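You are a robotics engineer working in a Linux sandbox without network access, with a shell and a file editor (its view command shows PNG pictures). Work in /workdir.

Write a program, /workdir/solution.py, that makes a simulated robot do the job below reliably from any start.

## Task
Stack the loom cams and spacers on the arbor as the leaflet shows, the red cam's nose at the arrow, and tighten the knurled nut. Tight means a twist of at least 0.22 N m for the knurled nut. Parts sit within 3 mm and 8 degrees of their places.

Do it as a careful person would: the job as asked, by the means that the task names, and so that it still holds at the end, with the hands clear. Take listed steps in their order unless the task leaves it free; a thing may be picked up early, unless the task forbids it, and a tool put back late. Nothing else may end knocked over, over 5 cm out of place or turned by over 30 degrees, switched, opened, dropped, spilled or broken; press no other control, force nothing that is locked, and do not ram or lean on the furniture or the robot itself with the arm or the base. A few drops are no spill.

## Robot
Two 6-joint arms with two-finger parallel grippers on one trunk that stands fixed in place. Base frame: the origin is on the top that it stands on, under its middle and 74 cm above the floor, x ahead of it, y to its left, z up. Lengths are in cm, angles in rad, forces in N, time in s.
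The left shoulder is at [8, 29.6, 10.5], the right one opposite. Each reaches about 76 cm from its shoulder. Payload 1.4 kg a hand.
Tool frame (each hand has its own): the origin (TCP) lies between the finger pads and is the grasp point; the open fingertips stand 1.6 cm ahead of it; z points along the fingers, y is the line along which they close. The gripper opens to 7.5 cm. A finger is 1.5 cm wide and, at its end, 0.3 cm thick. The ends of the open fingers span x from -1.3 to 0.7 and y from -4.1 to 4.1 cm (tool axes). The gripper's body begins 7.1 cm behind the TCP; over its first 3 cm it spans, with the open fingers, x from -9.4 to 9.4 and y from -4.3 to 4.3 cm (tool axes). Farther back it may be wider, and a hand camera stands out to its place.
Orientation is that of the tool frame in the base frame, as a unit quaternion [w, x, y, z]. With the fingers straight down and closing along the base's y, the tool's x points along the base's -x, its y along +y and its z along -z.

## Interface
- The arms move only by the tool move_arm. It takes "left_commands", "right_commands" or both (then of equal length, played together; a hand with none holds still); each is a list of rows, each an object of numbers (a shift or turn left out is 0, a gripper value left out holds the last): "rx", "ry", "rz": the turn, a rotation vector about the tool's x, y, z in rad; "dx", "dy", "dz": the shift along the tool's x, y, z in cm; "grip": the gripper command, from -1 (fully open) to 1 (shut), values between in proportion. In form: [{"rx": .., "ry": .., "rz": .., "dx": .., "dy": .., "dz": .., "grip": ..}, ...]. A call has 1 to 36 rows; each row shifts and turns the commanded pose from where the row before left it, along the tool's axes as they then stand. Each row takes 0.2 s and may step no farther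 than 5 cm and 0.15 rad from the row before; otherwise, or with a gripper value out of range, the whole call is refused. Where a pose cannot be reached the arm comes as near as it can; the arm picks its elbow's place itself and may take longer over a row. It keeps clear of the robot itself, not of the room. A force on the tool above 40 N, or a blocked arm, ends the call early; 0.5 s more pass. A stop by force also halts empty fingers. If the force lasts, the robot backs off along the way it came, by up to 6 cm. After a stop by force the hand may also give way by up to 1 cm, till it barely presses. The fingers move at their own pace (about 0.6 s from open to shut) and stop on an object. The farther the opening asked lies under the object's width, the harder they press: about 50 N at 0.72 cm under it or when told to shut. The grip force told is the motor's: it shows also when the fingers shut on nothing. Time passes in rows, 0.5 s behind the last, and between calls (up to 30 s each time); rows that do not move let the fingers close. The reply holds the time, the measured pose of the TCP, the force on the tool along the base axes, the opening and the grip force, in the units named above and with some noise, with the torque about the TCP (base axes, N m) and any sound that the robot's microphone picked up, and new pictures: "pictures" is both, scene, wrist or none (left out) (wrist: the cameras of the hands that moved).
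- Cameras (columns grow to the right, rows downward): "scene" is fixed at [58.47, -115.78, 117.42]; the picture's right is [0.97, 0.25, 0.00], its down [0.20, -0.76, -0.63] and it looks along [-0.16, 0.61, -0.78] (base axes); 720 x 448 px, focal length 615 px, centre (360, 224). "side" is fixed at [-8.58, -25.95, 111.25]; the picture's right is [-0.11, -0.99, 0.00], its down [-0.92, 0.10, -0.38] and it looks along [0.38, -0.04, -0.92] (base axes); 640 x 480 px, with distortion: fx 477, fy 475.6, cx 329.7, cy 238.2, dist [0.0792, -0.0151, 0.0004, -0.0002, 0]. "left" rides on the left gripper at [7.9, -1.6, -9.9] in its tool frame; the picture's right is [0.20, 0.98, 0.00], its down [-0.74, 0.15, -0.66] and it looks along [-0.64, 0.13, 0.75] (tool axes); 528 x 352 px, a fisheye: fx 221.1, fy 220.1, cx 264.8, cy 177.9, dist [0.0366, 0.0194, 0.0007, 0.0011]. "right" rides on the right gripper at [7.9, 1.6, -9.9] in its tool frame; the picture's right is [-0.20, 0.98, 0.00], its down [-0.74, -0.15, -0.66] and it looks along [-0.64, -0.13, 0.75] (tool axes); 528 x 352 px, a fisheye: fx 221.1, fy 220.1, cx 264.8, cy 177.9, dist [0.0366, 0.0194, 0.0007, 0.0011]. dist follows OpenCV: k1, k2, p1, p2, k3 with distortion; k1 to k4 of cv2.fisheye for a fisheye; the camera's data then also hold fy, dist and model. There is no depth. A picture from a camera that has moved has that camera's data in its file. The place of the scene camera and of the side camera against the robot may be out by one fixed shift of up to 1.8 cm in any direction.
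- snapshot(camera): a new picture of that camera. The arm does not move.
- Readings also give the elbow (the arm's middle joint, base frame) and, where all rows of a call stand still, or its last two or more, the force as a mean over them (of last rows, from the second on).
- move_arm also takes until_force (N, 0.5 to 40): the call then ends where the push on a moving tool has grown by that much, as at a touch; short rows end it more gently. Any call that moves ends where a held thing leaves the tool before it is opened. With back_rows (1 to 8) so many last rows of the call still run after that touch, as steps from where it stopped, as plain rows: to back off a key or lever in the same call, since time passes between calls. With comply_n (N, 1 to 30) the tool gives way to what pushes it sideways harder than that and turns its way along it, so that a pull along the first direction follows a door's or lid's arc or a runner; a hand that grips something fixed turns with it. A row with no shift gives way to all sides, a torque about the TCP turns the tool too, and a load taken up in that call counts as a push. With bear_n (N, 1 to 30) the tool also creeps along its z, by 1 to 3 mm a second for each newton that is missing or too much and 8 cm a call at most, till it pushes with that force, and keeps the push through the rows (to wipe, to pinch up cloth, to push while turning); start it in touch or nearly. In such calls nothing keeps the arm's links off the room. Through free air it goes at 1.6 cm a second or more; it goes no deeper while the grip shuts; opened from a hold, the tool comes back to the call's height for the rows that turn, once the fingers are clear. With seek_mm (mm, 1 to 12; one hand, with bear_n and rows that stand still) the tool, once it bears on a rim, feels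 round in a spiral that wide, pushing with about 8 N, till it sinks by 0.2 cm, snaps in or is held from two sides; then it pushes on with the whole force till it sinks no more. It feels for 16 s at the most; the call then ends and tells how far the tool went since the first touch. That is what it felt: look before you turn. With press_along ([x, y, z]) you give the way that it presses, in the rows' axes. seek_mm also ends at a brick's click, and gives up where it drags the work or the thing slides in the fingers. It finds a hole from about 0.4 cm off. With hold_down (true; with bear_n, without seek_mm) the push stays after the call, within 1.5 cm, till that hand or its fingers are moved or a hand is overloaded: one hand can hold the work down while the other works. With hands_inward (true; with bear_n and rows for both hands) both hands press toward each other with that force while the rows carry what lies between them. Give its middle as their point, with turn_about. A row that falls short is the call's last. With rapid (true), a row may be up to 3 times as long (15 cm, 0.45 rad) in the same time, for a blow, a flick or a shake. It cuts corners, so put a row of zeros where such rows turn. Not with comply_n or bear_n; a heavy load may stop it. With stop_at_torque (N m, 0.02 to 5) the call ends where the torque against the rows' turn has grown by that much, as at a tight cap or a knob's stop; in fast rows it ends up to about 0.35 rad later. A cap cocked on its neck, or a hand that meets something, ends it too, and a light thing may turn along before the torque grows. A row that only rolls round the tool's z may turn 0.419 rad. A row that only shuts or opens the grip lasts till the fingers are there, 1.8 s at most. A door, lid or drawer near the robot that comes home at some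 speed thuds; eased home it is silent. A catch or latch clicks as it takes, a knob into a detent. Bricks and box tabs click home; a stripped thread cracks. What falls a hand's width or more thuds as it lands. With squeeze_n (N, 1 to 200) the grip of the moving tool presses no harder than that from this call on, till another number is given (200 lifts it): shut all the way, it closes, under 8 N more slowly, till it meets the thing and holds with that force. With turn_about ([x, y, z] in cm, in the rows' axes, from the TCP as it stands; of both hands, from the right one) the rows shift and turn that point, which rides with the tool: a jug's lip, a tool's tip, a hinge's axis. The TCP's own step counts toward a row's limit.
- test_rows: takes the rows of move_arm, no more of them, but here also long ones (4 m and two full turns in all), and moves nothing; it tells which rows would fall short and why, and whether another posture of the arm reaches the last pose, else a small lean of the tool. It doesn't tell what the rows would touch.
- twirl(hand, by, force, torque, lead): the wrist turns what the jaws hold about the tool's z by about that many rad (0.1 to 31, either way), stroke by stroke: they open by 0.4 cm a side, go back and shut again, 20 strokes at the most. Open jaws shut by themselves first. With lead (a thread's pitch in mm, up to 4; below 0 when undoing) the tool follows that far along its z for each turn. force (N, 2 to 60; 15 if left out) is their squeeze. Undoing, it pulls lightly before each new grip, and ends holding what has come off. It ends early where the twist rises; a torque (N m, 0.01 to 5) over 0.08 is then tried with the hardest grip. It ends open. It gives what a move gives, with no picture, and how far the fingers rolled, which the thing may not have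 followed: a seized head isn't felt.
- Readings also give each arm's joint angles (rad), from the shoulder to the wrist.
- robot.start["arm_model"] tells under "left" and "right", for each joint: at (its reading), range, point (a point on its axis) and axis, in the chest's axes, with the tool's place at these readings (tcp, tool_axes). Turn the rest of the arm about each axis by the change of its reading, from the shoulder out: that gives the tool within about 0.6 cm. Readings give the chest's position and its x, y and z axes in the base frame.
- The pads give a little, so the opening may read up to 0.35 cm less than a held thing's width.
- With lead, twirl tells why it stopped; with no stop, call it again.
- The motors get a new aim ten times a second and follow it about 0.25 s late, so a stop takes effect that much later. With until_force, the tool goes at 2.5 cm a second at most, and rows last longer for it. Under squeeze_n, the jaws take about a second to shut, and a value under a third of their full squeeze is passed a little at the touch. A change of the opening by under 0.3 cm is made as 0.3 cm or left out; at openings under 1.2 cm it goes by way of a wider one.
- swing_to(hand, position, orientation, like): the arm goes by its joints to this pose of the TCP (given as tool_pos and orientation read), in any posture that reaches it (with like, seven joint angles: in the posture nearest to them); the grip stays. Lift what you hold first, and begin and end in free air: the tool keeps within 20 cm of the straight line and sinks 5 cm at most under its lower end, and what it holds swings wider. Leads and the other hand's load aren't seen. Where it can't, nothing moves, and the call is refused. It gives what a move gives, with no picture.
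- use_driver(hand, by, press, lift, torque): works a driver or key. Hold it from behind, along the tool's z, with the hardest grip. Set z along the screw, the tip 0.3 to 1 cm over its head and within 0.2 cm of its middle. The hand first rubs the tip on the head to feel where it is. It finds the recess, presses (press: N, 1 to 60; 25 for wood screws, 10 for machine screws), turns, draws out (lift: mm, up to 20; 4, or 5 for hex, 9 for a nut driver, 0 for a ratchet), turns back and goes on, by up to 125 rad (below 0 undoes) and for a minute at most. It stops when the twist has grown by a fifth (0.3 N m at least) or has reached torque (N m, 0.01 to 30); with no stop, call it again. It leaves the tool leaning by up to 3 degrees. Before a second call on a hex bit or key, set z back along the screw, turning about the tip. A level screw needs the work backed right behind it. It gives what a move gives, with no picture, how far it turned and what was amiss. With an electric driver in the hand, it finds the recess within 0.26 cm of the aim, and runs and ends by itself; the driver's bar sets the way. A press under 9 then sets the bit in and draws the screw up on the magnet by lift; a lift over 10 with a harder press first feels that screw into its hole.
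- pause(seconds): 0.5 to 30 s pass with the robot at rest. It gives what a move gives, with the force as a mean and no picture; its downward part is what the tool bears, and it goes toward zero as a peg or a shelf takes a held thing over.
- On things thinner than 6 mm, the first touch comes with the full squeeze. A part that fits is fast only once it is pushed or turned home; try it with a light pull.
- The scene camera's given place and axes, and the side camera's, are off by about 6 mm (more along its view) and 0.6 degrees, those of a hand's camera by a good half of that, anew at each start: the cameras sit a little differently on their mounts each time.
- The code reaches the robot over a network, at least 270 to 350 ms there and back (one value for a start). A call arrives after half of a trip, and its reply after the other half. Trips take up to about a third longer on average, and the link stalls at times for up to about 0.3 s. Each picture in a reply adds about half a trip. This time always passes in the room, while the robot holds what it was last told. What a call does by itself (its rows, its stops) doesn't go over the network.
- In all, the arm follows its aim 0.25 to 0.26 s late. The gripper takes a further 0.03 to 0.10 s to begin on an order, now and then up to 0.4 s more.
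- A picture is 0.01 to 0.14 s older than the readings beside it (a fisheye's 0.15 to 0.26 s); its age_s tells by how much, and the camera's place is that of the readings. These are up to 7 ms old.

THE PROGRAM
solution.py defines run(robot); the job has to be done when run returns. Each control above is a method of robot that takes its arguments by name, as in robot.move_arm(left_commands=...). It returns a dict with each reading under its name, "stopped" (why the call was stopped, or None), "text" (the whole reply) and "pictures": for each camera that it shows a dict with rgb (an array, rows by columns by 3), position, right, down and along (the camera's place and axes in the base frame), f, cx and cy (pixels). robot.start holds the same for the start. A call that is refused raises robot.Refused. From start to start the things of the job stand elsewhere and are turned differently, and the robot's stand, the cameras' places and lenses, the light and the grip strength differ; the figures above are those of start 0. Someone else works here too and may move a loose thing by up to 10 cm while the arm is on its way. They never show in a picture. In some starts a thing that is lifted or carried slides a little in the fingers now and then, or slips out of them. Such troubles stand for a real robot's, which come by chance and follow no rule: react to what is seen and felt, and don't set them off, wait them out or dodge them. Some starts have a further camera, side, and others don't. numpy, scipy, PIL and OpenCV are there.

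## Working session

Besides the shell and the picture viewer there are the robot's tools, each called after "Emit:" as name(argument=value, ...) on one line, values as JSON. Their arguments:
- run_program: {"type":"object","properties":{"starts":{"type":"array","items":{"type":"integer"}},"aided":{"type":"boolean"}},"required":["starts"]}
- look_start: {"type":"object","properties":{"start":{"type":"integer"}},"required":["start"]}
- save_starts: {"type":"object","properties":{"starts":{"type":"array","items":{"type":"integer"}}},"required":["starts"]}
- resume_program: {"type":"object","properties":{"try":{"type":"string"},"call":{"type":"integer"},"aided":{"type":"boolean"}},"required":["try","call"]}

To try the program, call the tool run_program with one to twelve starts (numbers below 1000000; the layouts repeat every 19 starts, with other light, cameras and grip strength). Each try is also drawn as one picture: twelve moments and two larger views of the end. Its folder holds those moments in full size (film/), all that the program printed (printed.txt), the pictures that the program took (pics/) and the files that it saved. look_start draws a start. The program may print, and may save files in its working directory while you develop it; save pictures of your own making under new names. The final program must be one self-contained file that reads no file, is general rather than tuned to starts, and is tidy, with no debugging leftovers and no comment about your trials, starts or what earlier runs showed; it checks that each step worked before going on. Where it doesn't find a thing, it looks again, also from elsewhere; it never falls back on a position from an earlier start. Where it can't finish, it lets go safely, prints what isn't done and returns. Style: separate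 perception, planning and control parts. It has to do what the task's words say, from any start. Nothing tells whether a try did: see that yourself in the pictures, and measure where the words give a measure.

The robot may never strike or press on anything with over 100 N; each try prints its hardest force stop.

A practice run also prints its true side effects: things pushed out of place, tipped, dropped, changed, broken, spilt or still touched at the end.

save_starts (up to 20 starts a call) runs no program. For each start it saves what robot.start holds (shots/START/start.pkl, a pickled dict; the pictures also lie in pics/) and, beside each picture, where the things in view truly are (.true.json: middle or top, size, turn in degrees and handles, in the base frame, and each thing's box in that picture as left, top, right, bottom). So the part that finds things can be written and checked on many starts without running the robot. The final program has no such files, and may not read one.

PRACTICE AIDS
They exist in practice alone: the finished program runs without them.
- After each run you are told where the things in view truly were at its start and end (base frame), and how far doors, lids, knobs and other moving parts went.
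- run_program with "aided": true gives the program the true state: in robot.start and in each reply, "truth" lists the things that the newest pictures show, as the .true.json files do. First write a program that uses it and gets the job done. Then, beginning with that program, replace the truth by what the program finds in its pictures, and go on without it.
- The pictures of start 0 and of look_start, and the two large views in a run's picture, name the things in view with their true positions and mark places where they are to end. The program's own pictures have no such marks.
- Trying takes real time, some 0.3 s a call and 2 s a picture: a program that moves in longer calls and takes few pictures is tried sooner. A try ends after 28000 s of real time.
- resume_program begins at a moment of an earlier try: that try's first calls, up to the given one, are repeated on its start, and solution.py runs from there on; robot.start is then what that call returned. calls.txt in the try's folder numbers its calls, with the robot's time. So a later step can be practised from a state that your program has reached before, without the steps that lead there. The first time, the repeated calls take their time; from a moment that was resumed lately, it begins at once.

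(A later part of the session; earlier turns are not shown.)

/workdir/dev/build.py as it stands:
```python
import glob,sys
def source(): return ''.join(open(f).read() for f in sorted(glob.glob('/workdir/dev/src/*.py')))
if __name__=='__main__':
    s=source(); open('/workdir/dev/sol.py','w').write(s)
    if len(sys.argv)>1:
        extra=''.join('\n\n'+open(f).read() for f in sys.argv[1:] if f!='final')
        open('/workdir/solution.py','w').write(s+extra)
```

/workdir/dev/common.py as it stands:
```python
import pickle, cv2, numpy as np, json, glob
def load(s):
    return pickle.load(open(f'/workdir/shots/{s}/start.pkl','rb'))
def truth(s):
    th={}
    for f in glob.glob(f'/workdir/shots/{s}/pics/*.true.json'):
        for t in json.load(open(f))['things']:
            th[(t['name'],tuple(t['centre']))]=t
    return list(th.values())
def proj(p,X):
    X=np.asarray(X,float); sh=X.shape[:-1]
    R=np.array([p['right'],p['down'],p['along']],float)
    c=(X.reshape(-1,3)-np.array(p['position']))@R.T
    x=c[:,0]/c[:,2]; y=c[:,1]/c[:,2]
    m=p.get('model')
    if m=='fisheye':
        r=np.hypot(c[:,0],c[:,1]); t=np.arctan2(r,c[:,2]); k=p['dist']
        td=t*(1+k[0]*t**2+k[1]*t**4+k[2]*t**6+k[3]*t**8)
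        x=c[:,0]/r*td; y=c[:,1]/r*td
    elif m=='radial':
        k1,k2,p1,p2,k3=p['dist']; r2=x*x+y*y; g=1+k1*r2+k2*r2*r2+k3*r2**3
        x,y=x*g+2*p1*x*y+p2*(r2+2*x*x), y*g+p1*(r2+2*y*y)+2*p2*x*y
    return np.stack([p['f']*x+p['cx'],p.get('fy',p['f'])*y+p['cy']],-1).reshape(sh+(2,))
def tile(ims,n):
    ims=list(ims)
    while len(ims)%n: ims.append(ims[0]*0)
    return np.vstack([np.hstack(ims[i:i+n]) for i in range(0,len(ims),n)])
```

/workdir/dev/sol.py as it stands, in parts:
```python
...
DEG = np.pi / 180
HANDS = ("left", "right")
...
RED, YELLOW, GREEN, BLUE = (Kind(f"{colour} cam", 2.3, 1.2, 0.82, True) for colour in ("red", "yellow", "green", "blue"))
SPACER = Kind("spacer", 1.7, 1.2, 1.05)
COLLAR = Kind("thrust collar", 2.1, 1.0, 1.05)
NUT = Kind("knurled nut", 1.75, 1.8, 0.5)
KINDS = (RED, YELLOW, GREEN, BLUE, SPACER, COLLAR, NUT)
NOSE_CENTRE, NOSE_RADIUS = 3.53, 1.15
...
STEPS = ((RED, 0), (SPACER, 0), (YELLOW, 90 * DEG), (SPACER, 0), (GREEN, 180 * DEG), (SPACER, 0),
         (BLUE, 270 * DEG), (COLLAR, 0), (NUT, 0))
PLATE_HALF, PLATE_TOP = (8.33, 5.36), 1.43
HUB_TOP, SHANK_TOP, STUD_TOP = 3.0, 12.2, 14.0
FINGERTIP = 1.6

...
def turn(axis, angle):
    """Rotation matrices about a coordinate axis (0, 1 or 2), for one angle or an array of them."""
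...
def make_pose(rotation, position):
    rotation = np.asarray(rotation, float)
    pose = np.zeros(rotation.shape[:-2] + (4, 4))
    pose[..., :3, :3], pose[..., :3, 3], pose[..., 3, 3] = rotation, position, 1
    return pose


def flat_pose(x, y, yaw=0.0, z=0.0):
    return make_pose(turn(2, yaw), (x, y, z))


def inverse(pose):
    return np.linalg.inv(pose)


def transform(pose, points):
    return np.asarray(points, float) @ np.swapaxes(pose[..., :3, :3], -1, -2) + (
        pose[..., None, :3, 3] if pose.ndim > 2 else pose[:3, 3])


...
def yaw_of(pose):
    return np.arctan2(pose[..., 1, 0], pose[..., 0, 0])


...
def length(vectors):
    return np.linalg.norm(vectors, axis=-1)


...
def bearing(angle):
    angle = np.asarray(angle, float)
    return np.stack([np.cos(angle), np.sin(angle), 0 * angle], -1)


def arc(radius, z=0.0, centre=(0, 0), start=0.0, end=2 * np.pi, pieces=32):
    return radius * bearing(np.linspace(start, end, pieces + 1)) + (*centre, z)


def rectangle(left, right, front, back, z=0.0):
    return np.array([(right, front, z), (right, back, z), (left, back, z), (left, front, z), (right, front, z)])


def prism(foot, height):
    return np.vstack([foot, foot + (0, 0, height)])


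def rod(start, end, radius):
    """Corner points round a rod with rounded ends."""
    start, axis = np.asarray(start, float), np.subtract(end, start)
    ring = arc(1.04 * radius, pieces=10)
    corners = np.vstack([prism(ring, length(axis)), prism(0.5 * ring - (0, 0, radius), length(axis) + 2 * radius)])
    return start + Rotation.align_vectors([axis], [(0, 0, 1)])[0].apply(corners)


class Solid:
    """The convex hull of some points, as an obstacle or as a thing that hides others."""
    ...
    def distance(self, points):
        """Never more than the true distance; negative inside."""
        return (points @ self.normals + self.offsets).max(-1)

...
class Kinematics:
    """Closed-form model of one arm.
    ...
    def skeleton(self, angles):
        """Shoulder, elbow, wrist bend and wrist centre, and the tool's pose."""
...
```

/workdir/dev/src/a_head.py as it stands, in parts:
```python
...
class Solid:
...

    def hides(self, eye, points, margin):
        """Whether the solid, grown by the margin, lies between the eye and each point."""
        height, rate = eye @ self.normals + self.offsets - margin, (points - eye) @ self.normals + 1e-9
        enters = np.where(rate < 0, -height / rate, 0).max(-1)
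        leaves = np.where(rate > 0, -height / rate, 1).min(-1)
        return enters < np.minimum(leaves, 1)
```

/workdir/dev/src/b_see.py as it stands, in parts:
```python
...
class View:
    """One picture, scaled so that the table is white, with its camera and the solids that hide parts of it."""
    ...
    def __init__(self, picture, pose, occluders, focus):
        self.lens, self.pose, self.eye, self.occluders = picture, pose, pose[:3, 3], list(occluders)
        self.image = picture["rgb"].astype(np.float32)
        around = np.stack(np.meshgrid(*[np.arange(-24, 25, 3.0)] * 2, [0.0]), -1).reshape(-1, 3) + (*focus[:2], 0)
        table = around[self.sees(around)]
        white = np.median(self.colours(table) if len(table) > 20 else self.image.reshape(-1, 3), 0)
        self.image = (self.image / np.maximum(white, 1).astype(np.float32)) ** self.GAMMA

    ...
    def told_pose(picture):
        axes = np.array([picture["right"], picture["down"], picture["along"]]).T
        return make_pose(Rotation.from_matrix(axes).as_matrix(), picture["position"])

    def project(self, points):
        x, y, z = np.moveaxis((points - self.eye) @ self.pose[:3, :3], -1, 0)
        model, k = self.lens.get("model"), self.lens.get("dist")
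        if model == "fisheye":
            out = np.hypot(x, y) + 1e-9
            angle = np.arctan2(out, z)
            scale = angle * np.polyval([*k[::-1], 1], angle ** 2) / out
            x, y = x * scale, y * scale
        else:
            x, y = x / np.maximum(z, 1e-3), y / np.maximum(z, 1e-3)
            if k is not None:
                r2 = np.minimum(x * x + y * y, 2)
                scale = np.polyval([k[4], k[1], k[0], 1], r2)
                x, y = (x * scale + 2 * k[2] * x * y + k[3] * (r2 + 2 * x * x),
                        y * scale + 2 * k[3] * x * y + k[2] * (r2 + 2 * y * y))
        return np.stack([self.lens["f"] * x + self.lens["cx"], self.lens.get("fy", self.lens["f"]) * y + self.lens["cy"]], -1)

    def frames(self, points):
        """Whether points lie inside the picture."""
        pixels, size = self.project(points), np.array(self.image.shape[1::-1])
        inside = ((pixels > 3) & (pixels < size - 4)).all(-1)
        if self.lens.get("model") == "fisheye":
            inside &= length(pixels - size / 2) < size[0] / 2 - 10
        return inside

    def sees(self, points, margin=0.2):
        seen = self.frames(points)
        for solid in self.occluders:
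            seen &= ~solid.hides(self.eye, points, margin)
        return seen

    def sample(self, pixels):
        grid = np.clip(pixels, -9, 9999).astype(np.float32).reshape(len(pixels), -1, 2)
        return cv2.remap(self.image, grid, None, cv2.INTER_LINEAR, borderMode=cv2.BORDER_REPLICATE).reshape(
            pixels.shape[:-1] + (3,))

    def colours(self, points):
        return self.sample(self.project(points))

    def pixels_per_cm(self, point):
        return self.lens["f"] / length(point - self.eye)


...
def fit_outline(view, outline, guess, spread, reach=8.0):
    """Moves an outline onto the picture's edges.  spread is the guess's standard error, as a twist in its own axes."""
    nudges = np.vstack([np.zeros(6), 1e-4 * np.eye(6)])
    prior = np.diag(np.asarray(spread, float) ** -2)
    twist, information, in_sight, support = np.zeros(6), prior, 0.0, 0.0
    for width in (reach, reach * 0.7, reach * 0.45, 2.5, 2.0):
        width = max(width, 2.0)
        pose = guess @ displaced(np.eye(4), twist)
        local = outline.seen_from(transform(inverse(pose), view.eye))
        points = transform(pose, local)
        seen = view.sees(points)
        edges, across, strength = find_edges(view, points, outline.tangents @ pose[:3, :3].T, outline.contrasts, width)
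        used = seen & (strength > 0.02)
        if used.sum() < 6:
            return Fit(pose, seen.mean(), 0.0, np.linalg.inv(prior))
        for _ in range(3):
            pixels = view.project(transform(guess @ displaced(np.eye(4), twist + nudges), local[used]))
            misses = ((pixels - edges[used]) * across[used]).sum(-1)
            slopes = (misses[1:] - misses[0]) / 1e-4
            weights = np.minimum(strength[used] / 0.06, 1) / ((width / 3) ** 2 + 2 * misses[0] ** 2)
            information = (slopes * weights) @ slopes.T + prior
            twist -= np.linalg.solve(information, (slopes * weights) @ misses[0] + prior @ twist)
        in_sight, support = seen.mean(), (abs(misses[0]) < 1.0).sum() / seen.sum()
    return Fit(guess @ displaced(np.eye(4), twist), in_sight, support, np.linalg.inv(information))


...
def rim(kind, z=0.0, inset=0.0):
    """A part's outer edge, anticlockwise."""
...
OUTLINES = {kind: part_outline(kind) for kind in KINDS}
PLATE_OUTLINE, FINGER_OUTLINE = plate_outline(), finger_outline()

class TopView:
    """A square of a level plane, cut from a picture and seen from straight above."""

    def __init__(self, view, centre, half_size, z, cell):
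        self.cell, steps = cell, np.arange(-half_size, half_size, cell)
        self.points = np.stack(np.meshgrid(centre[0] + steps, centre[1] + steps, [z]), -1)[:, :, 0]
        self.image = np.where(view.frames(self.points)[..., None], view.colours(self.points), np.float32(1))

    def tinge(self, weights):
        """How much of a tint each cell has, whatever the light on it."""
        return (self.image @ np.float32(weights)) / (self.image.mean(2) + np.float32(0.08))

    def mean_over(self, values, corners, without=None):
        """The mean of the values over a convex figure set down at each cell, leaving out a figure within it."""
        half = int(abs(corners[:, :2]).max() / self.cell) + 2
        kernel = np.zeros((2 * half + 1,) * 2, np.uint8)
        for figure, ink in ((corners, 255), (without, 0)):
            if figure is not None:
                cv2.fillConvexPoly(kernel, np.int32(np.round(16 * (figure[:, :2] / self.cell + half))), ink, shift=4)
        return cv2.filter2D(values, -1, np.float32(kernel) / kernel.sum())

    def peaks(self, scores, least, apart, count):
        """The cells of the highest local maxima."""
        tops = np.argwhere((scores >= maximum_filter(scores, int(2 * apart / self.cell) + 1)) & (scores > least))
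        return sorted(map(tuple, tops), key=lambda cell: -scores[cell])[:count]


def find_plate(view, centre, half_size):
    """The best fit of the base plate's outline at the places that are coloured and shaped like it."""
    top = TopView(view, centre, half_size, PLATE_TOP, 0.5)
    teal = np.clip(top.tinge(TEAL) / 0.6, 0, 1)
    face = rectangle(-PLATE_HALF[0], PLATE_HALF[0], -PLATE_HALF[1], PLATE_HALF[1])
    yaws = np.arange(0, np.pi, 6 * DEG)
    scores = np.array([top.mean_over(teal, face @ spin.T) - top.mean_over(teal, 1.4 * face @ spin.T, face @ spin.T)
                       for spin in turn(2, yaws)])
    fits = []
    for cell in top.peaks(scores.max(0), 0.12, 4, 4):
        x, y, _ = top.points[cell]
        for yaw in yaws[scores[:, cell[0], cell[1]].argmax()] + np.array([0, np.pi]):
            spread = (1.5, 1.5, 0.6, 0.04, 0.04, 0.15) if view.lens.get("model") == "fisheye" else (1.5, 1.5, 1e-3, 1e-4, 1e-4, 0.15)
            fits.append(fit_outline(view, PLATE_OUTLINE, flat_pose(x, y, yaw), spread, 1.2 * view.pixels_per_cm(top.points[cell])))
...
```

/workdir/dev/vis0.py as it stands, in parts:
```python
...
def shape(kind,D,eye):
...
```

View /workdir/v/b.png

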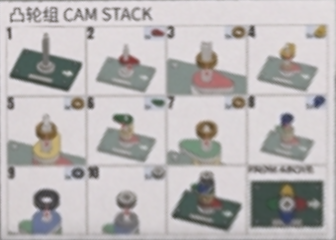

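```bash
cd /workdir; export OMP_NUM_THREADS=1 OPENBLAS_NUM_THREADS=1
python - <<'E'
p='dev/src/b_see.py'; s=open(p).read()
s=s[:s.index('class TopView:')]+'''class TopView:
    """A square of a level plane, cut from a picture and seen from straight above."""

    def __init__(self, view, centre, half_size, z, cell):
        self.cell, steps = cell, np.arange(-half_size, half_size, cell)
        self.points = np.stack(np.meshgrid(centre[0] + steps, centre[1] + steps, [z]), -1)[:, :, 0]
        image = np.where(view.frames(self.points)[..., None], view.colours(self.points), np.float32(1))
        self.hue, saturation, value = cv2.split(cv2.cvtColor(image, cv2.COLOR_RGB2HSV))
        self.saturation, self.brightness = saturation * value / (value + 0.06), image.mean(2)

    def tinted(self, hue, tolerance, saturation):
        """How far each cell has this hue, from 0 to 1."""
        off = abs((self.hue - hue + 180) % 360 - 180)
        return np.clip((tolerance - off) / 6, 0, 1) * np.clip(1.6 * self.saturation / saturation - 0.6, 0, 1)

    def mean_over(self, values, figure, without=None):
        """The mean of the values over a convex figure set down at each cell, leaving out a figure within it."""
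        half = int(abs(figure[:, :2]).max() / self.cell) + 2
        kernel = np.zeros((2 * half + 1,) * 2, np.uint8)
        for corners, ink in ((figure, 255), (without, 0)):
            if corners is not None:
                cv2.fillConvexPoly(kernel, np.int32(np.round(16 * (corners[:, :2] / self.cell + half))), ink, shift=4)
        return cv2.filter2D(values, -1, np.float32(kernel) / kernel.sum())

    def ring(self, values, inner, outer):
        return self.mean_over(values, arc(outer), arc(inner) if inner else None)

    def peaks(self, scores, least, apart):
        """The cells of the local maxima, highest first."""
        tops = np.argwhere((scores >= maximum_filter(scores, int(2 * apart / self.cell) + 1)) & (scores > least))
        return sorted(map(tuple, tops), key=lambda cell: -scores[cell])


def find_plate(view):
    """The best fit of the base plate's outline at the places that are coloured and shaped like it, or None."""
    top = TopView(view, (20, 0), 60, PLATE_TOP, 0.5)
    teal = top.tinted(158, 28, 0.3)
    face = rectangle(-PLATE_HALF[0], PLATE_HALF[0], -PLATE_HALF[1], PLATE_HALF[1])
    yaws = np.arange(0, np.pi, 6 * DEG)
    scores = np.array([top.mean_over(teal, face @ spin.T) - top.mean_over(teal, 1.4 * face @ spin.T, face @ spin.T)
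                       for spin in turn(2, yaws)])
    spread = (1.5, 1.5, 0.6, 0.05, 0.05, 0.15) if view.on_hand else (1.5, 1.5, 1e-3, 1e-4, 1e-4, 0.15)
    fits = []
    for cell in top.peaks(scores.max(0), 0.15, 4)[:3]:
        point, yaw = top.points[cell], yaws[scores[:, cell[0], cell[1]].argmax()]
        fits += [fit_outline(view, PLATE_OUTLINE, flat_pose(*point[:2], yaw + half_turn), spread,
                             1.2 * view.pixels_per_cm(point)) for half_turn in (0, np.pi)]
    return max(fits, key=lambda fit: fit.support * fit.in_sight ** 0.5, default=None)


# How dark the leaflet's print is, in squares of 2 cm.
LEAFLET_PRINT = np.array([list(row) for row in """
    011111111100000000000 101112000110001200000 001001000110001200011 056420032010320003200 276760344224542034420
    002430123134444202310 200034000230003400032 001100041000110003100 104300243101430015310 344310234114430023410
    322144100221210122210 101011000100630265561 006500032006763387772 014400033016675387782 244311343111232232231
    """.split()], float)


def find_leaflet(view, guess, search):
    """The leaflet's pose within so many cm and rad of the guess, and how well its print matches there."""
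    across, up = (grid.ravel() for grid in np.meshgrid(np.arange(-20, 21, 2.0), np.arange(29.4, 0, -2.0)))
    sheet = np.stack([across, up * np.sin(LEAFLET_LEAN) - LEAFLET_HALF[1], up * np.cos(LEAFLET_LEAN)], -1)
    darkness = -cv2.GaussianBlur(view.image.mean(2) ** (1 / view.GAMMA), (0, 0), 0.6 * view.pixels_per_cm(guess[:3, 3]))
    steps = np.array([2, 2, 4 * DEG])
    for _ in range(3):
        x, y, yaw = np.meshgrid(*[np.arange(-most, most + step / 2, step) for most, step in zip(search, steps)])
        poses = guess @ make_pose(turn(2, yaw.ravel()), np.c_[x.ravel(), y.ravel(), 0 * x.ravel()])
        points = transform(poses, sheet)
        seen = np.array([view.sees(some) for some in points])
        pair = [np.where(seen, values - (values * seen).sum(1, keepdims=True) / (seen.sum(1, keepdims=True) + 1e-9), 0)
                for values in (view.sample(view.project(points), darkness), LEAFLET_PRINT.ravel())]
        scores = (pair[0] * pair[1]).sum(1) / (length(pair[0]) * length(pair[1]) + 1e-9) * seen.mean(1) ** 0.4
        guess, search, steps = poses[scores.argmax()], steps, steps / 2
    return guess, scores.max()


@dataclass(eq=False)
class Part:
    """A loose part as a camera saw it, with a measure from 0 to 1 of how sure that is."""
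    kind: Kind
    pose: np.ndarray
    certainty: float = 1.0


HUES = {RED: (-2, 22), YELLOW: (54, 24), GREEN: (137, 17), BLUE: (230, 22), SPACER: (38, 26)}


def likeness(top, kind):
    """How much the cells of a top view look like the middle of such a part."""
    if kind is NUT:
        face, bore = top.ring(top.brightness, 0.9, 1.4), top.ring(top.brightness, 0, 0.3)
        darkest = -maximum_filter(-cv2.blur(top.brightness, (3, 3)), footprint=ring_cells(0.9, 1.3, top.cell))
        return (darkest - bore) / face * np.clip(2 - top.ring(top.saturation, 0.7, 1.5) / 0.16, 0, 1)
    if kind is COLLAR:
        face, table = top.ring(top.brightness, 1.1, 2.1), top.ring(top.brightness, 2.7, 3.4)
        return (1 - face / table) * np.clip(2 - top.ring(top.saturation, 1.1, 2.1) / 0.2, 0, 1)
    tinted = top.tinted(*HUES[kind], 0.5)
    return (top.ring(tinted, 1.15, kind.radius) - top.ring(tinted, kind.radius + 0.6, kind.radius + 1.2)
            - 0.3 * top.ring(tinted, 0, 0.6))


def ring_cells(inner, outer, cell):
    steps = np.arange(-int(outer / cell), int(outer / cell) + 1) * cell
    return (np.hypot(*np.meshgrid(steps, steps)) >= inner) & (np.hypot(*np.meshgrid(steps, steps)) <= outer)


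def nose_direction(top, kind, cell):
    yaws = np.arange(0, 2 * np.pi, 10 * DEG)
    nose = cv2.blur(top.tinted(*HUES[kind], 0.5), (int(1.6 / top.cell) | 1,) * 2)
    columns, rows = np.int32(np.round(NOSE_CENTRE / top.cell * bearing(yaws)[:, :2] + cell[::-1])).clip(0, len(nose) - 1).T
    return yaws[nose[rows, columns].argmax()]


def find_parts(view, centre, half_size, resting_height):
    """The loose parts in a square of the table.  resting_height gives NaN for places where none can lie."""
    top, found = TopView(view, centre, half_size, 1.2, 0.2), []
    spread = (0.6, 0.6, 0.25, 0.03, 0.03, 0.3) if view.on_hand else (0.6, 0.6, 1e-3, 1e-4, 1e-4, 0.3)
    for kind in KINDS:
        scores, tries = likeness(top, kind), 0
        for cell in top.peaks(scores, 0.15, 1.5):
            ray = top.points[cell] - view.eye
            z = resting_height(top.points[cell])
            middle = view.eye + ray * (z + kind.height - view.eye[2]) / ray[2]
            if np.isnan(z) or -ray[2] < 0.3 * length(ray) or not view.sees(middle[None])[0]:
                continue
            guess = flat_pose(*middle[:2], nose_direction(top, kind, cell) if kind.is_cam else 0, z)
            fit = fit_outline(view, OUTLINES[kind], guess, spread, 0.6 * view.pixels_per_cm(middle))
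            found.append((Part(kind, fit.pose, min(scores[cell], 1) * fit.support * fit.in_sight ** 0.5), scores[cell], fit))
            tries += 1
            if tries == 8:
                break
    return found
'''
s=s.replace('''    def sample(self, pixels):
        grid = np.clip(pixels, -9, 9999).astype(np.float32).reshape(len(pixels), -1, 2)
        return cv2.remap(self.image, grid, None, cv2.INTER_LINEAR, borderMode=cv2.BORDER_REPLICATE).reshape(
            pixels.shape[:-1] + (3,))
''','''    def sample(self, pixels, image=None):
        image = self.image if image is None else image
        grid = np.clip(pixels, -9, 9999).astype(np.float32).reshape(len(pixels), -1, 2)
        values = cv2.remap(image, grid, None, cv2.INTER_LINEAR, borderMode=cv2.BORDER_REPLICATE)
        return values.reshape(pixels.shape[:-1] + image.shape[2:])
''')
s=s.replace('''        self.lens, self.pose, self.eye, self.occluders = picture, pose, pose[:3, 3], list(occluders)
''','''        self.lens, self.pose, self.eye, self.on_hand = picture, pose, pose[:3, 3], picture.get("model") == "fisheye"
        self.occluders = [solid for solid in occluders if solid.distance(self.eye) > 0.5]
''').replace('''        if self.lens.get("model") == "fisheye":
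            inside''','''        if self.on_hand:
            inside''').replace('''        model, k = self.lens.get("model"), self.lens.get("dist")
        if model == "fisheye":''','''        k = self.lens.get("dist")
        if self.on_hand:''')
open(p,'w').write(s)
p='dev/src/a_head.py'; s=open(p).read()
s=s.replace("FINGERTIP = 1.6","LEAFLET_HALF, LEAFLET_HEIGHT, LEAFLET_LEAN = (21, 9.65), 26.5, 30 * DEG\nFINGERTIP, FULL_OPENING = 1.6, 7.5")
s=s.replace('''def transform(pose, points):''','''def read_pose(readings, hand):
    w, x, y, z = readings[f"{hand}_orientation"]
    return make_pose(Rotation.from_quat([x, y, z, w]).as_matrix(), readings[f"{hand}_tool_pos"])


def transform(pose, points):''')
open(p,'w').write(s)
E
cat >> dev/src/c_kin.py <<'E'


class ArmModel:
    """One arm as it really stands, for given readings of its angles: its calibration and the room that it takes."""
    FINGER = np.array([(0.35, 1.3, 0.3), (-0.3, 1.2, 0.3), (0.3, 0.3, 0.45), (-0.9, 0.2, 0.45), (0.2, -1.4, 0.7),
                       (-0.8, -1.4, 0.7), (-1.8, -1.5, 0.7), (0.1, -3.6, 1.1), (-1.5, -3.6, 1.1), (-3.0, -3.7, 1.1),
                       (-0.3, -6.2, 1.6), (-3, -6.4, 1.6), (-5.6, -7.2, 1.6), (-8, -7.2, 1.6)])
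    PALM = np.array([(x, y, -8.6, 1.6) for x in (-7.9, -4.6, -1.3) for y in (-3, 0, 3)]
                    + [(-4.5, 0, -12, 3.2), (-4.5, 0, -16, 3.6)])
    CAMERA = np.array([(8.5, -1.7, -10.6, 1.8), (5.5, -1.3, -11.7, 0.9), (3, -0.9, -12.5, 0.9), (0.5, -0.5, -13.3, 0.9)])

    def __init__(self, start, hand):
        self.hand, self.nominal = hand, Kinematics(start, hand)
        self.mount = inverse(read_pose(start, hand)) @ View.told_pose(start["pictures"][hand])
        self.bias, self.skew = np.zeros(6), np.eye(4)
        self.foot = Solid(prism(arc(5.4, centre=self.nominal.base[:2], pieces=16), 7))

    def tool(self, angles):
        return self.nominal.tool(angles + self.bias) @ self.skew

    def angles(self, tool):
        return self.nominal.angles(tool @ inverse(self.skew)) - self.bias

    def hand_spheres(self, opening):
        x, z, radius = self.FINGER.T
        fingers = [np.c_[x, side * (opening / 2 + 0.9 * radius), z, radius] for side in (1, -1)]
        return np.vstack(fingers + [self.PALM, self.CAMERA * (1, self.nominal.side, 1, 1)])

    def joints(self, angles):
        """Shoulder, elbow, wrist bend, wrist centre, and the motor that stands out from the wrist."""
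        points = self.nominal.skeleton(angles + self.bias)[0]
        outward = np.cross(points[..., 3, :] - points[..., 2, :], bearing(angles[..., 0] + np.pi / 2))
        return np.concatenate([points, points[..., 3:, :] + 0.62 * outward[..., None, :]], -2)

    def solids(self, angles, opening):
        """The arm as an obstacle for the other one, and as the cameras see it."""
        shoulder, elbow, bend, wrist, motor = self.joints(angles)
        finger = np.array([(-0.6, 0, 1.3), (0.7, 0, 1.6), (0.7, 0.3, 1.6), (-0.6, 0.3, 1.3), (-5.6, 0, -6), (1.3, 0, -6),
                           (1.3, 2, -5.6), (-5.6, 2, -6)]) + (0, opening / 2, 0)
        hand = [finger, finger * (1, -1, 1), prism(rectangle(-9.6, 0.6, -5.5, 5.5, -10.2), 3.9),
                rod((-4.4, 0, -11), (-4.4, 0, -17), 3.4), rod((-1, 0, -13.6), (8.2, -1.7 * self.nominal.side, -10.6), 1.6)]
        links = [rod(shoulder, elbow, 4.3), rod(elbow, bend, 5.5), rod(bend, motor, 4.2)]
        return [self.foot] + [Solid(corners) for corners in links + [transform(self.tool(angles), part) for part in hand]]

    def clearance(self, angles, spheres, obstacles):
        """For rows of angles: how near (up to 5 cm) the arm and the spheres on its tool come to obstacles or to it."""
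        joints = self.joints(angles)
        shoulder, elbow = joints[:, :1], joints[:, 1:2]
        on_tool = transform(self.tool(angles), spheres[:, :3])
        along = np.clip(((on_tool - shoulder) * (elbow - shoulder)).sum(-1) / self.nominal.links[0] ** 2, 0, 1)
        own = np.minimum(length(on_tool - shoulder - along[..., None] * (elbow - shoulder)) - 4.5, self.foot.distance(on_tool))
        nearest = np.minimum((own - spheres[:, 3]).min(1), 5)
        on_arm = [joints[:, i] + share * (joints[:, i + 1] - joints[:, i]) for i in (0, 1) for share in (0.4, 0.6, 0.8, 1)]
        centres = np.concatenate([on_tool, np.stack(on_arm + [joints[:, 4]], 1)], 1)
        radii = np.r_[spheres[:, 3], [4.5] * 8, 3.8]
        low, high = (centres - radii[:, None]).min(1) - 5, (centres + radii[:, None]).max(1) + 5
        for solid in obstacles:
            near = ((low < solid.high) & (high > solid.low)).all(1)
            nearest[near] = np.minimum(nearest[near], (solid.distance(centres[near]) - radii).min(1))
        return nearest


def part_solid(kind, pose):
    return Solid(transform(pose, prism(rim(kind)[::2], kind.height)))


@dataclass
class World:
    """What is known of the bench."""
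    plate: np.ndarray = None
    leaflet: np.ndarray = None
    parts: list = field(default_factory=list)
    stack: list = field(default_factory=list)

    TABLE = Solid(prism(rectangle(-150, 150, -150, 150, -50), 50))
    MAST = [Solid(prism(arc(5.3, centre=(0.5, 0), pieces=16), 4.6)), Solid(prism(arc(3.9, centre=(0.3, 0), pieces=12), 10)),
            Solid(rod((0.5, 0, 10), (-15.5, 0, 55), 2.6)), Solid(rod((-15.5, 0, 55), (-15.5, 0, 90), 2.6))]

    def fixtures(self):
        """The mast, and the plate, wall and leaflet once they are found."""
        if self.plate is None:
            return list(self.MAST)
        (x, y), (width, depth) = PLATE_HALF, LEAFLET_HALF
        solids = [prism(rectangle(-x, x, -y, y), PLATE_TOP + 0.2), prism(rectangle(-150, 150, 44, 60), 40)]
        solids = [transform(self.plate, corners) for corners in solids]
        ridge = rectangle(-width, width, LEAFLET_HEIGHT * np.tan(LEAFLET_LEAN) - depth, depth, LEAFLET_HEIGHT)
        wedge = np.vstack([rectangle(-width, width, -depth, depth), ridge])
        places = [self.leaflet] if self.leaflet is not None else [self.plate @ flat_pose(x, 26) for x in (-16, 16)]
        return self.MAST + [Solid(corners) for corners in solids + [np.vstack([transform(place, wedge) for place in places])]]

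    def arbor(self):
        """The arbor with what is stacked on it."""
        if self.plate is None:
            return []
        pieces = (prism(arc(2.8, PLATE_TOP, pieces=12), 0.6), prism(arc(1.7, 2, pieces=12), HUB_TOP - 2),
                  prism(rectangle(-0.7, 0.7, -0.7, 0.7, HUB_TOP), SHANK_TOP - HUB_TOP),
                  prism(arc(0.5, SHANK_TOP, pieces=8), STUD_TOP - SHANK_TOP))
        return ([Solid(transform(self.plate, corners)) for corners in pieces]
                + [part_solid(kind, self.place(step)) for step, kind in enumerate(self.stack)])

    def place(self, step, z=None):
        """The pose of a step's part on the arbor: seated, or with its underside at the given height."""
        seat = HUB_TOP + sum(kind.height for kind, _ in STEPS[:step])
        return self.plate @ flat_pose(0, 0, STEPS[step][1], seat if z is None else z)

    def resting_height(self, point):
        """The height of what a part would lie on there; NaN off the bench, under the leaflet and at the arbor."""
        x, y, _ = transform(inverse(self.plate), point)
        under_leaflet = self.leaflet is not None and (abs(transform(inverse(self.leaflet), point)[:2]) < LEAFLET_HALF).all()
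        if abs(x) > 62 or not -33 < y < 45 or under_leaflet or np.hypot(x, y) < 3.5:
            return np.nan
        return PLATE_TOP if abs(x) < PLATE_HALF[0] and abs(y) < PLATE_HALF[1] else 0.0
E
python dev/build.py
cat > dev/t_det.py <<'E'
import sys,pickle,time; sys.path.insert(0,'/workdir/dev')
from common import load,tile,truth
from sol import *
np.set_printoptions(precision=1,suppress=True,linewidth=200)
R=[]
for s in range(19):
    st=load(s); TR=truth(s); L=([t for t in TR if 'leaflet' in t['name']]+[dict(centre=[0,0],yaw=0)])[0]; Lp=flat_pose(*L['centre'][:2],L['yaw']*DEG); line=f'{s:2d}'
    M={h:ArmModel(st,h) for h in HANDS}; sol=World.MAST+[x for h in HANDS for x in M[h].solids(M[h].angles(read_pose(st,h)),7.5)]
    V={c:View(p,View.told_pose(p),sol,(25,0) if c[0]=='s' else st[c+'_tool_pos']) for c,p in st['pictures'].items()}
    F={c:find_plate(v) for c,v in V.items()}; F={c:f for c,f in F.items() if f}
    for c,f in F.items(): line+=f' | {c} {f.pose[:3,3]} {yaw_of(f.pose)/DEG:4.0f} {f.support:.2f} {f.in_sight:.2f}'
    print(line)
    if not F: continue
    W=World(plate=max(F.values(),key=lambda f:f.support*f.in_sight**.5).pose); W.plate=flat_pose(*W.plate[:2,3],yaw_of(W.plate)); line='   '; best=0
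    for c,v in V.items():
        t=time.time(); lp,sc=find_leaflet(v,W.plate@flat_pose(0,31),(22,10,16*DEG)); d=inverse(Lp)@lp; line+=f' | {c} {sc:.2f} {d[:2,3]} {yaw_of(d)/DEG:.0f} {time.time()-t:.1f}s'
        if sc>best: best=sc; W.leaflet=lp
    print(line)
    for c,v in V.items():
        v.occluders+=W.fixtures()[5:]+W.arbor()[2:]; t=time.time()
        for part,sc,fit in find_parts(v,W.plate[:3,3] if c[0]=='s' else st[c+'_tool_pos'],62 if c[0]=='s' else 35,W.resting_height):
            nm={SPACER:'cam spacer',COLLAR:'thrust collar',NUT:'knurled nut'}.get(part.kind,'loom cam')
            d=min(length(np.array(t['centre'][:2])-transform(part.pose,(1.2*part.kind.is_cam,0,0))[:2]) for t in TR if t['name']==nm)
            da=min(length(np.array(t['centre'][:2])-part.pose[:2,3]) for t in TR)
            R.append((s,c,part.kind.name,d,da,sc,fit.support,fit.in_sight,v.pixels_per_cm(part.pose[:3,3]),part.pose[:3,3],v.project(part.pose[:3,3])))
pickle.dump(R,open('/tmp/det.pkl','wb'))
E
time python dev/t_det.py
```

```text
 0 | scene [ 32.6 -23.    0. ]  -45 0.73 1.00 | side [ 34.5 -23.2   0. ]  -45 0.86 1.00
    | scene 0.96 [-2.1  0.7] 1 4.6s | right 0.54 [-1.4 -1.9] -4 4.6s | left 0.52 [-2.8 -1.8] -1 5.3s | side 0.95 [0.5 2. ] -1 5.0s
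 1 | scene [22.3 15.4  0. ]  -90 0.73 1.00 | side [20.9 14.1 -0. ]  -90 0.86 1.00
    | scene 0.74 [-1.8  1.1] -0 4.9s | right 0.35 [ 1.5 -1.6] -1 4.9s | left 0.51 [ 1.3 -0.1] -1 5.0s | side 0.82 [ 0.3 -0.8] -1 4.9s
 2 | scene [17.5  7.7  0. ]  -90 0.71 0.81 | side [17.7  9.4  0. ]  -90 0.90 1.00
    | scene 0.47 [2.3 1.6] -1 4.8s | right 0.56 [2.3 1.5] -6 4.9s | left 0.63 [ 0.6 -0.2] -0 4.9s | side 0.87 [0.3 1.2] -0 5.0s
 3 | scene [32.6 23.2  0. ] -136 0.69 1.00 | left [33.7 28.6 -1.6] -137 0.53 0.70 | side [33.5 21.9  0. ] -135 0.89 1.00
    | scene 0.96 [62.1  7.9] -138 4.6s | right 0.53 [63.9 10.4] -136 4.6s | left 0.45 [57.  19.3] -149 4.7s | side 0.95 [62.8  7.1] -137 5.0s
 4 | scene [21.4  6.4  0. ]  -91 0.65 0.89 | side [22.   4.1  0. ]  -90 0.82 1.00
    | scene 0.80 [-2.4 -0.3] -0 5.0s | right 0.37 [ 2.8 -0.7] -5 5.0s | left 0.53 [ 0.8 -0.4] -3 5.2s | side 0.79 [-0.5  0.2] 1 5.2s
 5 | scene [28.1  3.6  0. ]  -91 0.73 0.76 | right [57.8 -7.7 -0.4] -105 0.20 0.70 | side [27.   3.8  0. ]  -90 0.94 1.00
    | scene 0.68 [1.2 1.8] -2 4.7s | right 0.59 [-0.3  1.7] -3 4.6s | left 0.60 [0.2 1.7] 3 4.7s | side 0.93 [0.3 0.3] -0 4.9s
 6 | scene [32.8 23.4  0. ] -135 0.86 1.00 | left [35.2 23.2  0.6]  135 0.22 0.77 | side [33.7 21.   0. ] -135 0.87 0.19
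    | scene 0.90 [-0.8  0.3] -1 4.6s | right 0.56 [-3.8 -0.4] 0 4.7s | left 0.45 [0.1 2. ] 1 4.7s | side 0.91 [0.5 2.4] -1 5.0s
 7 | scene [23.6 13.5 -0. ]  -91 0.78 0.41 | side [22.1 13.6  0. ]  -90 0.84 0.59
    | scene 0.45 [12.   2.9] -13 4.4s | right 0.37 [0.5 0.3] -2 4.4s | left 0.54 [-0.6  1.4] 6 4.5s | side 0.70 [1.  0.7] -0 4.7s
 8 | scene [26.  17.8 -0. ]  -90 0.72 1.00 | left [53.8  8.5  0.1]  -39 0.25 0.85 | side [26.8 16.3  0. ]  -90 0.46 0.77
    | scene 0.75 [ 1.  -0.4] 0 4.6s | right 0.26 [3.5 4. ] -16 4.7s | left 0.46 [ 0.5 -1.4] -4 4.8s | side 0.80 [0.9 0.6] -1 4.7s
 9 | scene [28.1  9.5  0. ]  -91 0.57 0.26 | side [26.7  8.4  0. ]  -90 0.88 1.00
    | scene 0.37 [ 2.  -0.7] 10 4.4s | right 0.48 [-1.6 -0. ] 1 4.6s | left 0.54 [3.  0.8] -5 4.7s | side 0.90 [0.9 0.1] 0 4.7s
10 | scene [21.   5.8  0. ]  -91 0.66 0.85 | left [50.9 -3.6 -0.3]  142 0.20 0.93
    | scene 0.36 [11.3  3.6] -3 4.5s | right 0.34 [ 0.7 -0.7] -2 4.6s | left 0.56 [ 0.7 -0.2] -1 4.6s | side 0.61 [3.3 2.7] -3 4.5s
11 | scene [27.7 10.8  0. ]  -90 0.69 1.00 | right [52.3 -5.5 -0.1]  -56 0.22 0.86 | side [27.5  9.   0. ]  -90 0.70 1.00
    | scene 0.67 [-1.3  2.6] 2 4.4s | right 0.57 [-0.9 -3.2] 6 4.5s | left 0.47 [3.5 1.5] -3 4.5s | side 0.88 [0.3 1.2] -0 4.4s
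12 | scene [28.  19.1  0. ]  -90 0.80 1.00 | left [58.  -5.6 -0.9]  143 0.26 1.00 | side [26.4 17.3 -0. ]  -91 0.67 0.30
    | scene 0.83 [-0.3  1.7] 0 4.2s | right 0.37 [-2.4  1.6] 2 4.1s | left 0.48 [2.8 2.6] -7 4.4s | side 0.71 [ 1.9 -0.1] 0 4.5s
13 | scene [37.5 20.3 -0. ]   13 0.18 0.61 | left [31.6 22.5  0.5] -134 0.79 0.44 | side [32.9 22.   0. ] -135 0.88 0.94
    | scene 0.86 [-3.6  3.3] -0 4.3s | right 0.59 [-2.  -3.3] 5 4.4s | left 0.52 [ 0.3 -0.5] 3 4.5s | side 0.89 [0.3 1. ] -1 4.5s
14 | scene [28.7 11.6  0. ]  120 0.15 0.53 | right [54.3  2.6 -0.6]  119 0.25 0.98 | side [26.8 10.2  0. ]  -90 0.89 1.00
    | scene 0.40 [1.1 0.4] -1 4.3s | right 0.57 [ 2.6 -0.1] -4 4.1s | left 0.55 [1.5 0.5] -2 4.3s | side 0.87 [-0.9  0.4] -0 4.1s
15 | scene [27.8 10.1  0. ]  -91 0.85 1.00 | right [55.8  0.7 -0.1]   98 0.25 1.00 | left [56.8 -0.7 -0.9]  -40 0.19 1.00 | side [27.3  9.1  0. ]  -90 0.73 1.00
    | scene 0.88 [-1.2  1.8] -1 4.0s | right 0.53 [ 1.  -1.2] -1 3.9s | left 0.58 [-1.  -1.1] 1 4.0s | side 0.74 [0.2 0.8] 0 4.2s
16
17 | scene [21.9  7.6 -0. ]  -90 0.88 1.00 | side [22.6  9.1  0. ]  -90 0.79 1.00
    | scene 0.85 [1.5 0.3] 1 4.0s | right 0.48 [-0.2 -0.9] 2 3.9s | left 0.55 [-0.7  0. ] 2 4.0s | side 0.91 [0. 1.] -0 4.0s
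18 | scene [26.5  3.5  0. ]  -91 0.72 1.00 | side [27.7  3.9  0. ]  -90 0.87 1.00
    | scene 0.61 [ 0.5 -0.1] -1 4.0s | right 0.56 [ 1.  -0.1] -4 4.0s | left 0.55 [ 1.  -0.1] -1 3.9s | side 0.87 [0.5 1.4] -0 4.0s
real	6m21.196s
user	6m12.739s
sys	0m2.797s
```

```bash
cd /workdir; export OMP_NUM_THREADS=1 OPENBLAS_NUM_THREADS=1
python - <<'E'
p='dev/src/a_head.py'; s=open(p).read()
s=s[:s.index("    def hides(self")]+'''    def hides(self, eye, points, margin):
        """Whether the solid, grown by the margin, lies between the eye and each point."""
        rays, middle = points - eye, (self.low + self.high) / 2 - eye
        slack = middle @ middle - (length(self.high - self.low) / 2 + margin) ** 2
        hidden = (rays @ middle) ** 2 > slack * np.einsum("...i,...i", rays, rays)
        height, rate = eye @ self.normals + self.offsets - margin, rays[hidden] @ self.normals + 1e-9
        shares = -height / rate
        hidden[hidden] = shares.max(-1, where=rate < 0, initial=0) < shares.min(-1, where=rate > 0, initial=1)
        return hidden
'''
open(p,'w').write(s)
p='dev/src/b_see.py'; s=open(p).read()
s=s.replace('''        for solid in self.occluders:
            seen &= ~solid.hides(self.eye, points, margin)
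''','''        for solid in self.occluders:
            seen[seen] = ~solid.hides(self.eye, points[seen], margin)
''').replace("        seen = np.array([view.sees(some) for some in points])\n","        seen = view.sees(points)\n")
open(p,'w').write(s)
E
python dev/build.py
cat > /tmp/t.py <<'E'
import sys,pickle; sys.path.insert(0,'dev')
from common import *
np.set_printoptions(precision=2,suppress=True,linewidth=220)
R=pickle.load(open('/tmp/det.pkl','rb'))
for k in sorted(set(r[2] for r in R)):
  for hand in (0,1):
    A=np.array([r[3:9] for r in R if r[2]==k and (r[1][0]!='s')==hand]); 
    if not len(A): continue
    c=np.minimum(A[:,2],1)*A[:,3]*A[:,4]**.5; t=A[:,0]<(3.2+1.5*hand)
    print(k,hand,'true',t.sum(),np.sort(c[t])[:9],np.median(c[t]).round(2),'false',(~t).sum(),np.sort(c[~t])[::-1][:8])
ims=[]
for k in('knurled nut','thrust collar','spacer'):
  F=sorted([r for r in R if r[2]==k and r[3]>4.5 and r[4]>4],key=lambda r:-min(r[5],1)*r[6]*r[7]**.5)[:20 if k!='spacer' else 10]
  for r in F:
    im=cv2.resize(cv2.getRectSubPix(load(r[0])['pictures'][r[1]]['rgb'][:,:,::-1].copy(),(50,50),tuple(r[-1])),(150,150),interpolation=cv2.INTER_CUBIC)
    cv2.putText(im,f'{r[0]}{r[1][:2]} {r[5]:.2f} {r[6]:.2f}',(2,12),0,.45,(0,0,255)); ims.append(im)
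cv2.imwrite('v/a.png',tile(ims,10))
E
python /tmp/t.py
```

```text
blue cam 0 true 39 [0.03 0.04 0.04 0.04 0.05 0.05 0.06 0.06 0.11] 0.72 false 5 [0.71 0.6  0.09 0.05 0.02]
blue cam 1 true 21 [0.01 0.02 0.03 0.03 0.03 0.04 0.04 0.04 0.05] 0.18 false 8 [0.09 0.07 0.05 0.04 0.04 0.03 0.02 0.  ]
green cam 0 true 52 [0.   0.03 0.04 0.04 0.04 0.04 0.05 0.05 0.05] 0.64 false 2 [0.08 0.  ]
green cam 1 true 15 [0.02 0.02 0.02 0.03 0.03 0.03 0.03 0.05 0.05] 0.05 false 1 [0.05]
knurled nut 0 true 26 [0.28 0.39 0.43 0.45 0.48 0.49 0.49 0.59 0.64] 0.73 false 42 [0.27 0.22 0.19 0.18 0.18 0.18 0.17 0.16]
knurled nut 1 true 12 [0.1  0.25 0.25 0.36 0.47 0.53 0.59 0.72 0.8 ] 0.56 false 15 [0.31 0.27 0.2  0.18 0.15 0.15 0.13 0.11]
red cam 0 true 34 [0.03 0.1  0.17 0.2  0.48 0.55 0.56 0.58 0.6 ] 0.66 false 2 [0.11 0.02]
red cam 1 true 27 [0.   0.01 0.01 0.01 0.02 0.02 0.02 0.02 0.03] 0.04 false 2 [0.31 0.05]
spacer 0 true 91 [0.04 0.05 0.06 0.31 0.36 0.4  0.42 0.43 0.44] 0.7 false 69 [0.53 0.36 0.32 0.24 0.24 0.23 0.21 0.21]
spacer 1 true 22 [0.01 0.03 0.04 0.55 0.6  0.61 0.62 0.64 0.64] 0.69 false 10 [0.27 0.22 0.21 0.15 0.06 0.06 0.04 0.04]
thrust collar 0 true 33 [0.13 0.29 0.38 0.46 0.5  0.52 0.53 0.54 0.55] 0.59 false 255 [0.5  0.3  0.29 0.27 0.27 0.27 0.26 0.25]
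thrust collar 1 true 11 [0.02 0.04 0.14 0.27 0.41 0.42 0.5  0.58 0.62] 0.42 false 189 [0.33 0.18 0.16 0.15 0.15 0.15 0.14 0.13]
yellow cam 0 true 33 [0.05 0.38 0.48 0.52 0.53 0.54 0.54 0.55 0.56] 0.65 false 98 [0.73 0.46 0.25 0.22 0.22 0.21 0.19 0.19]
yellow cam 1 true 8 [0.02 0.02 0.02 0.03 0.29 0.34 0.5  0.81] 0.16 false 23 [0.14 0.14 0.13 0.13 0.12 0.1  0.09 0.09]
```

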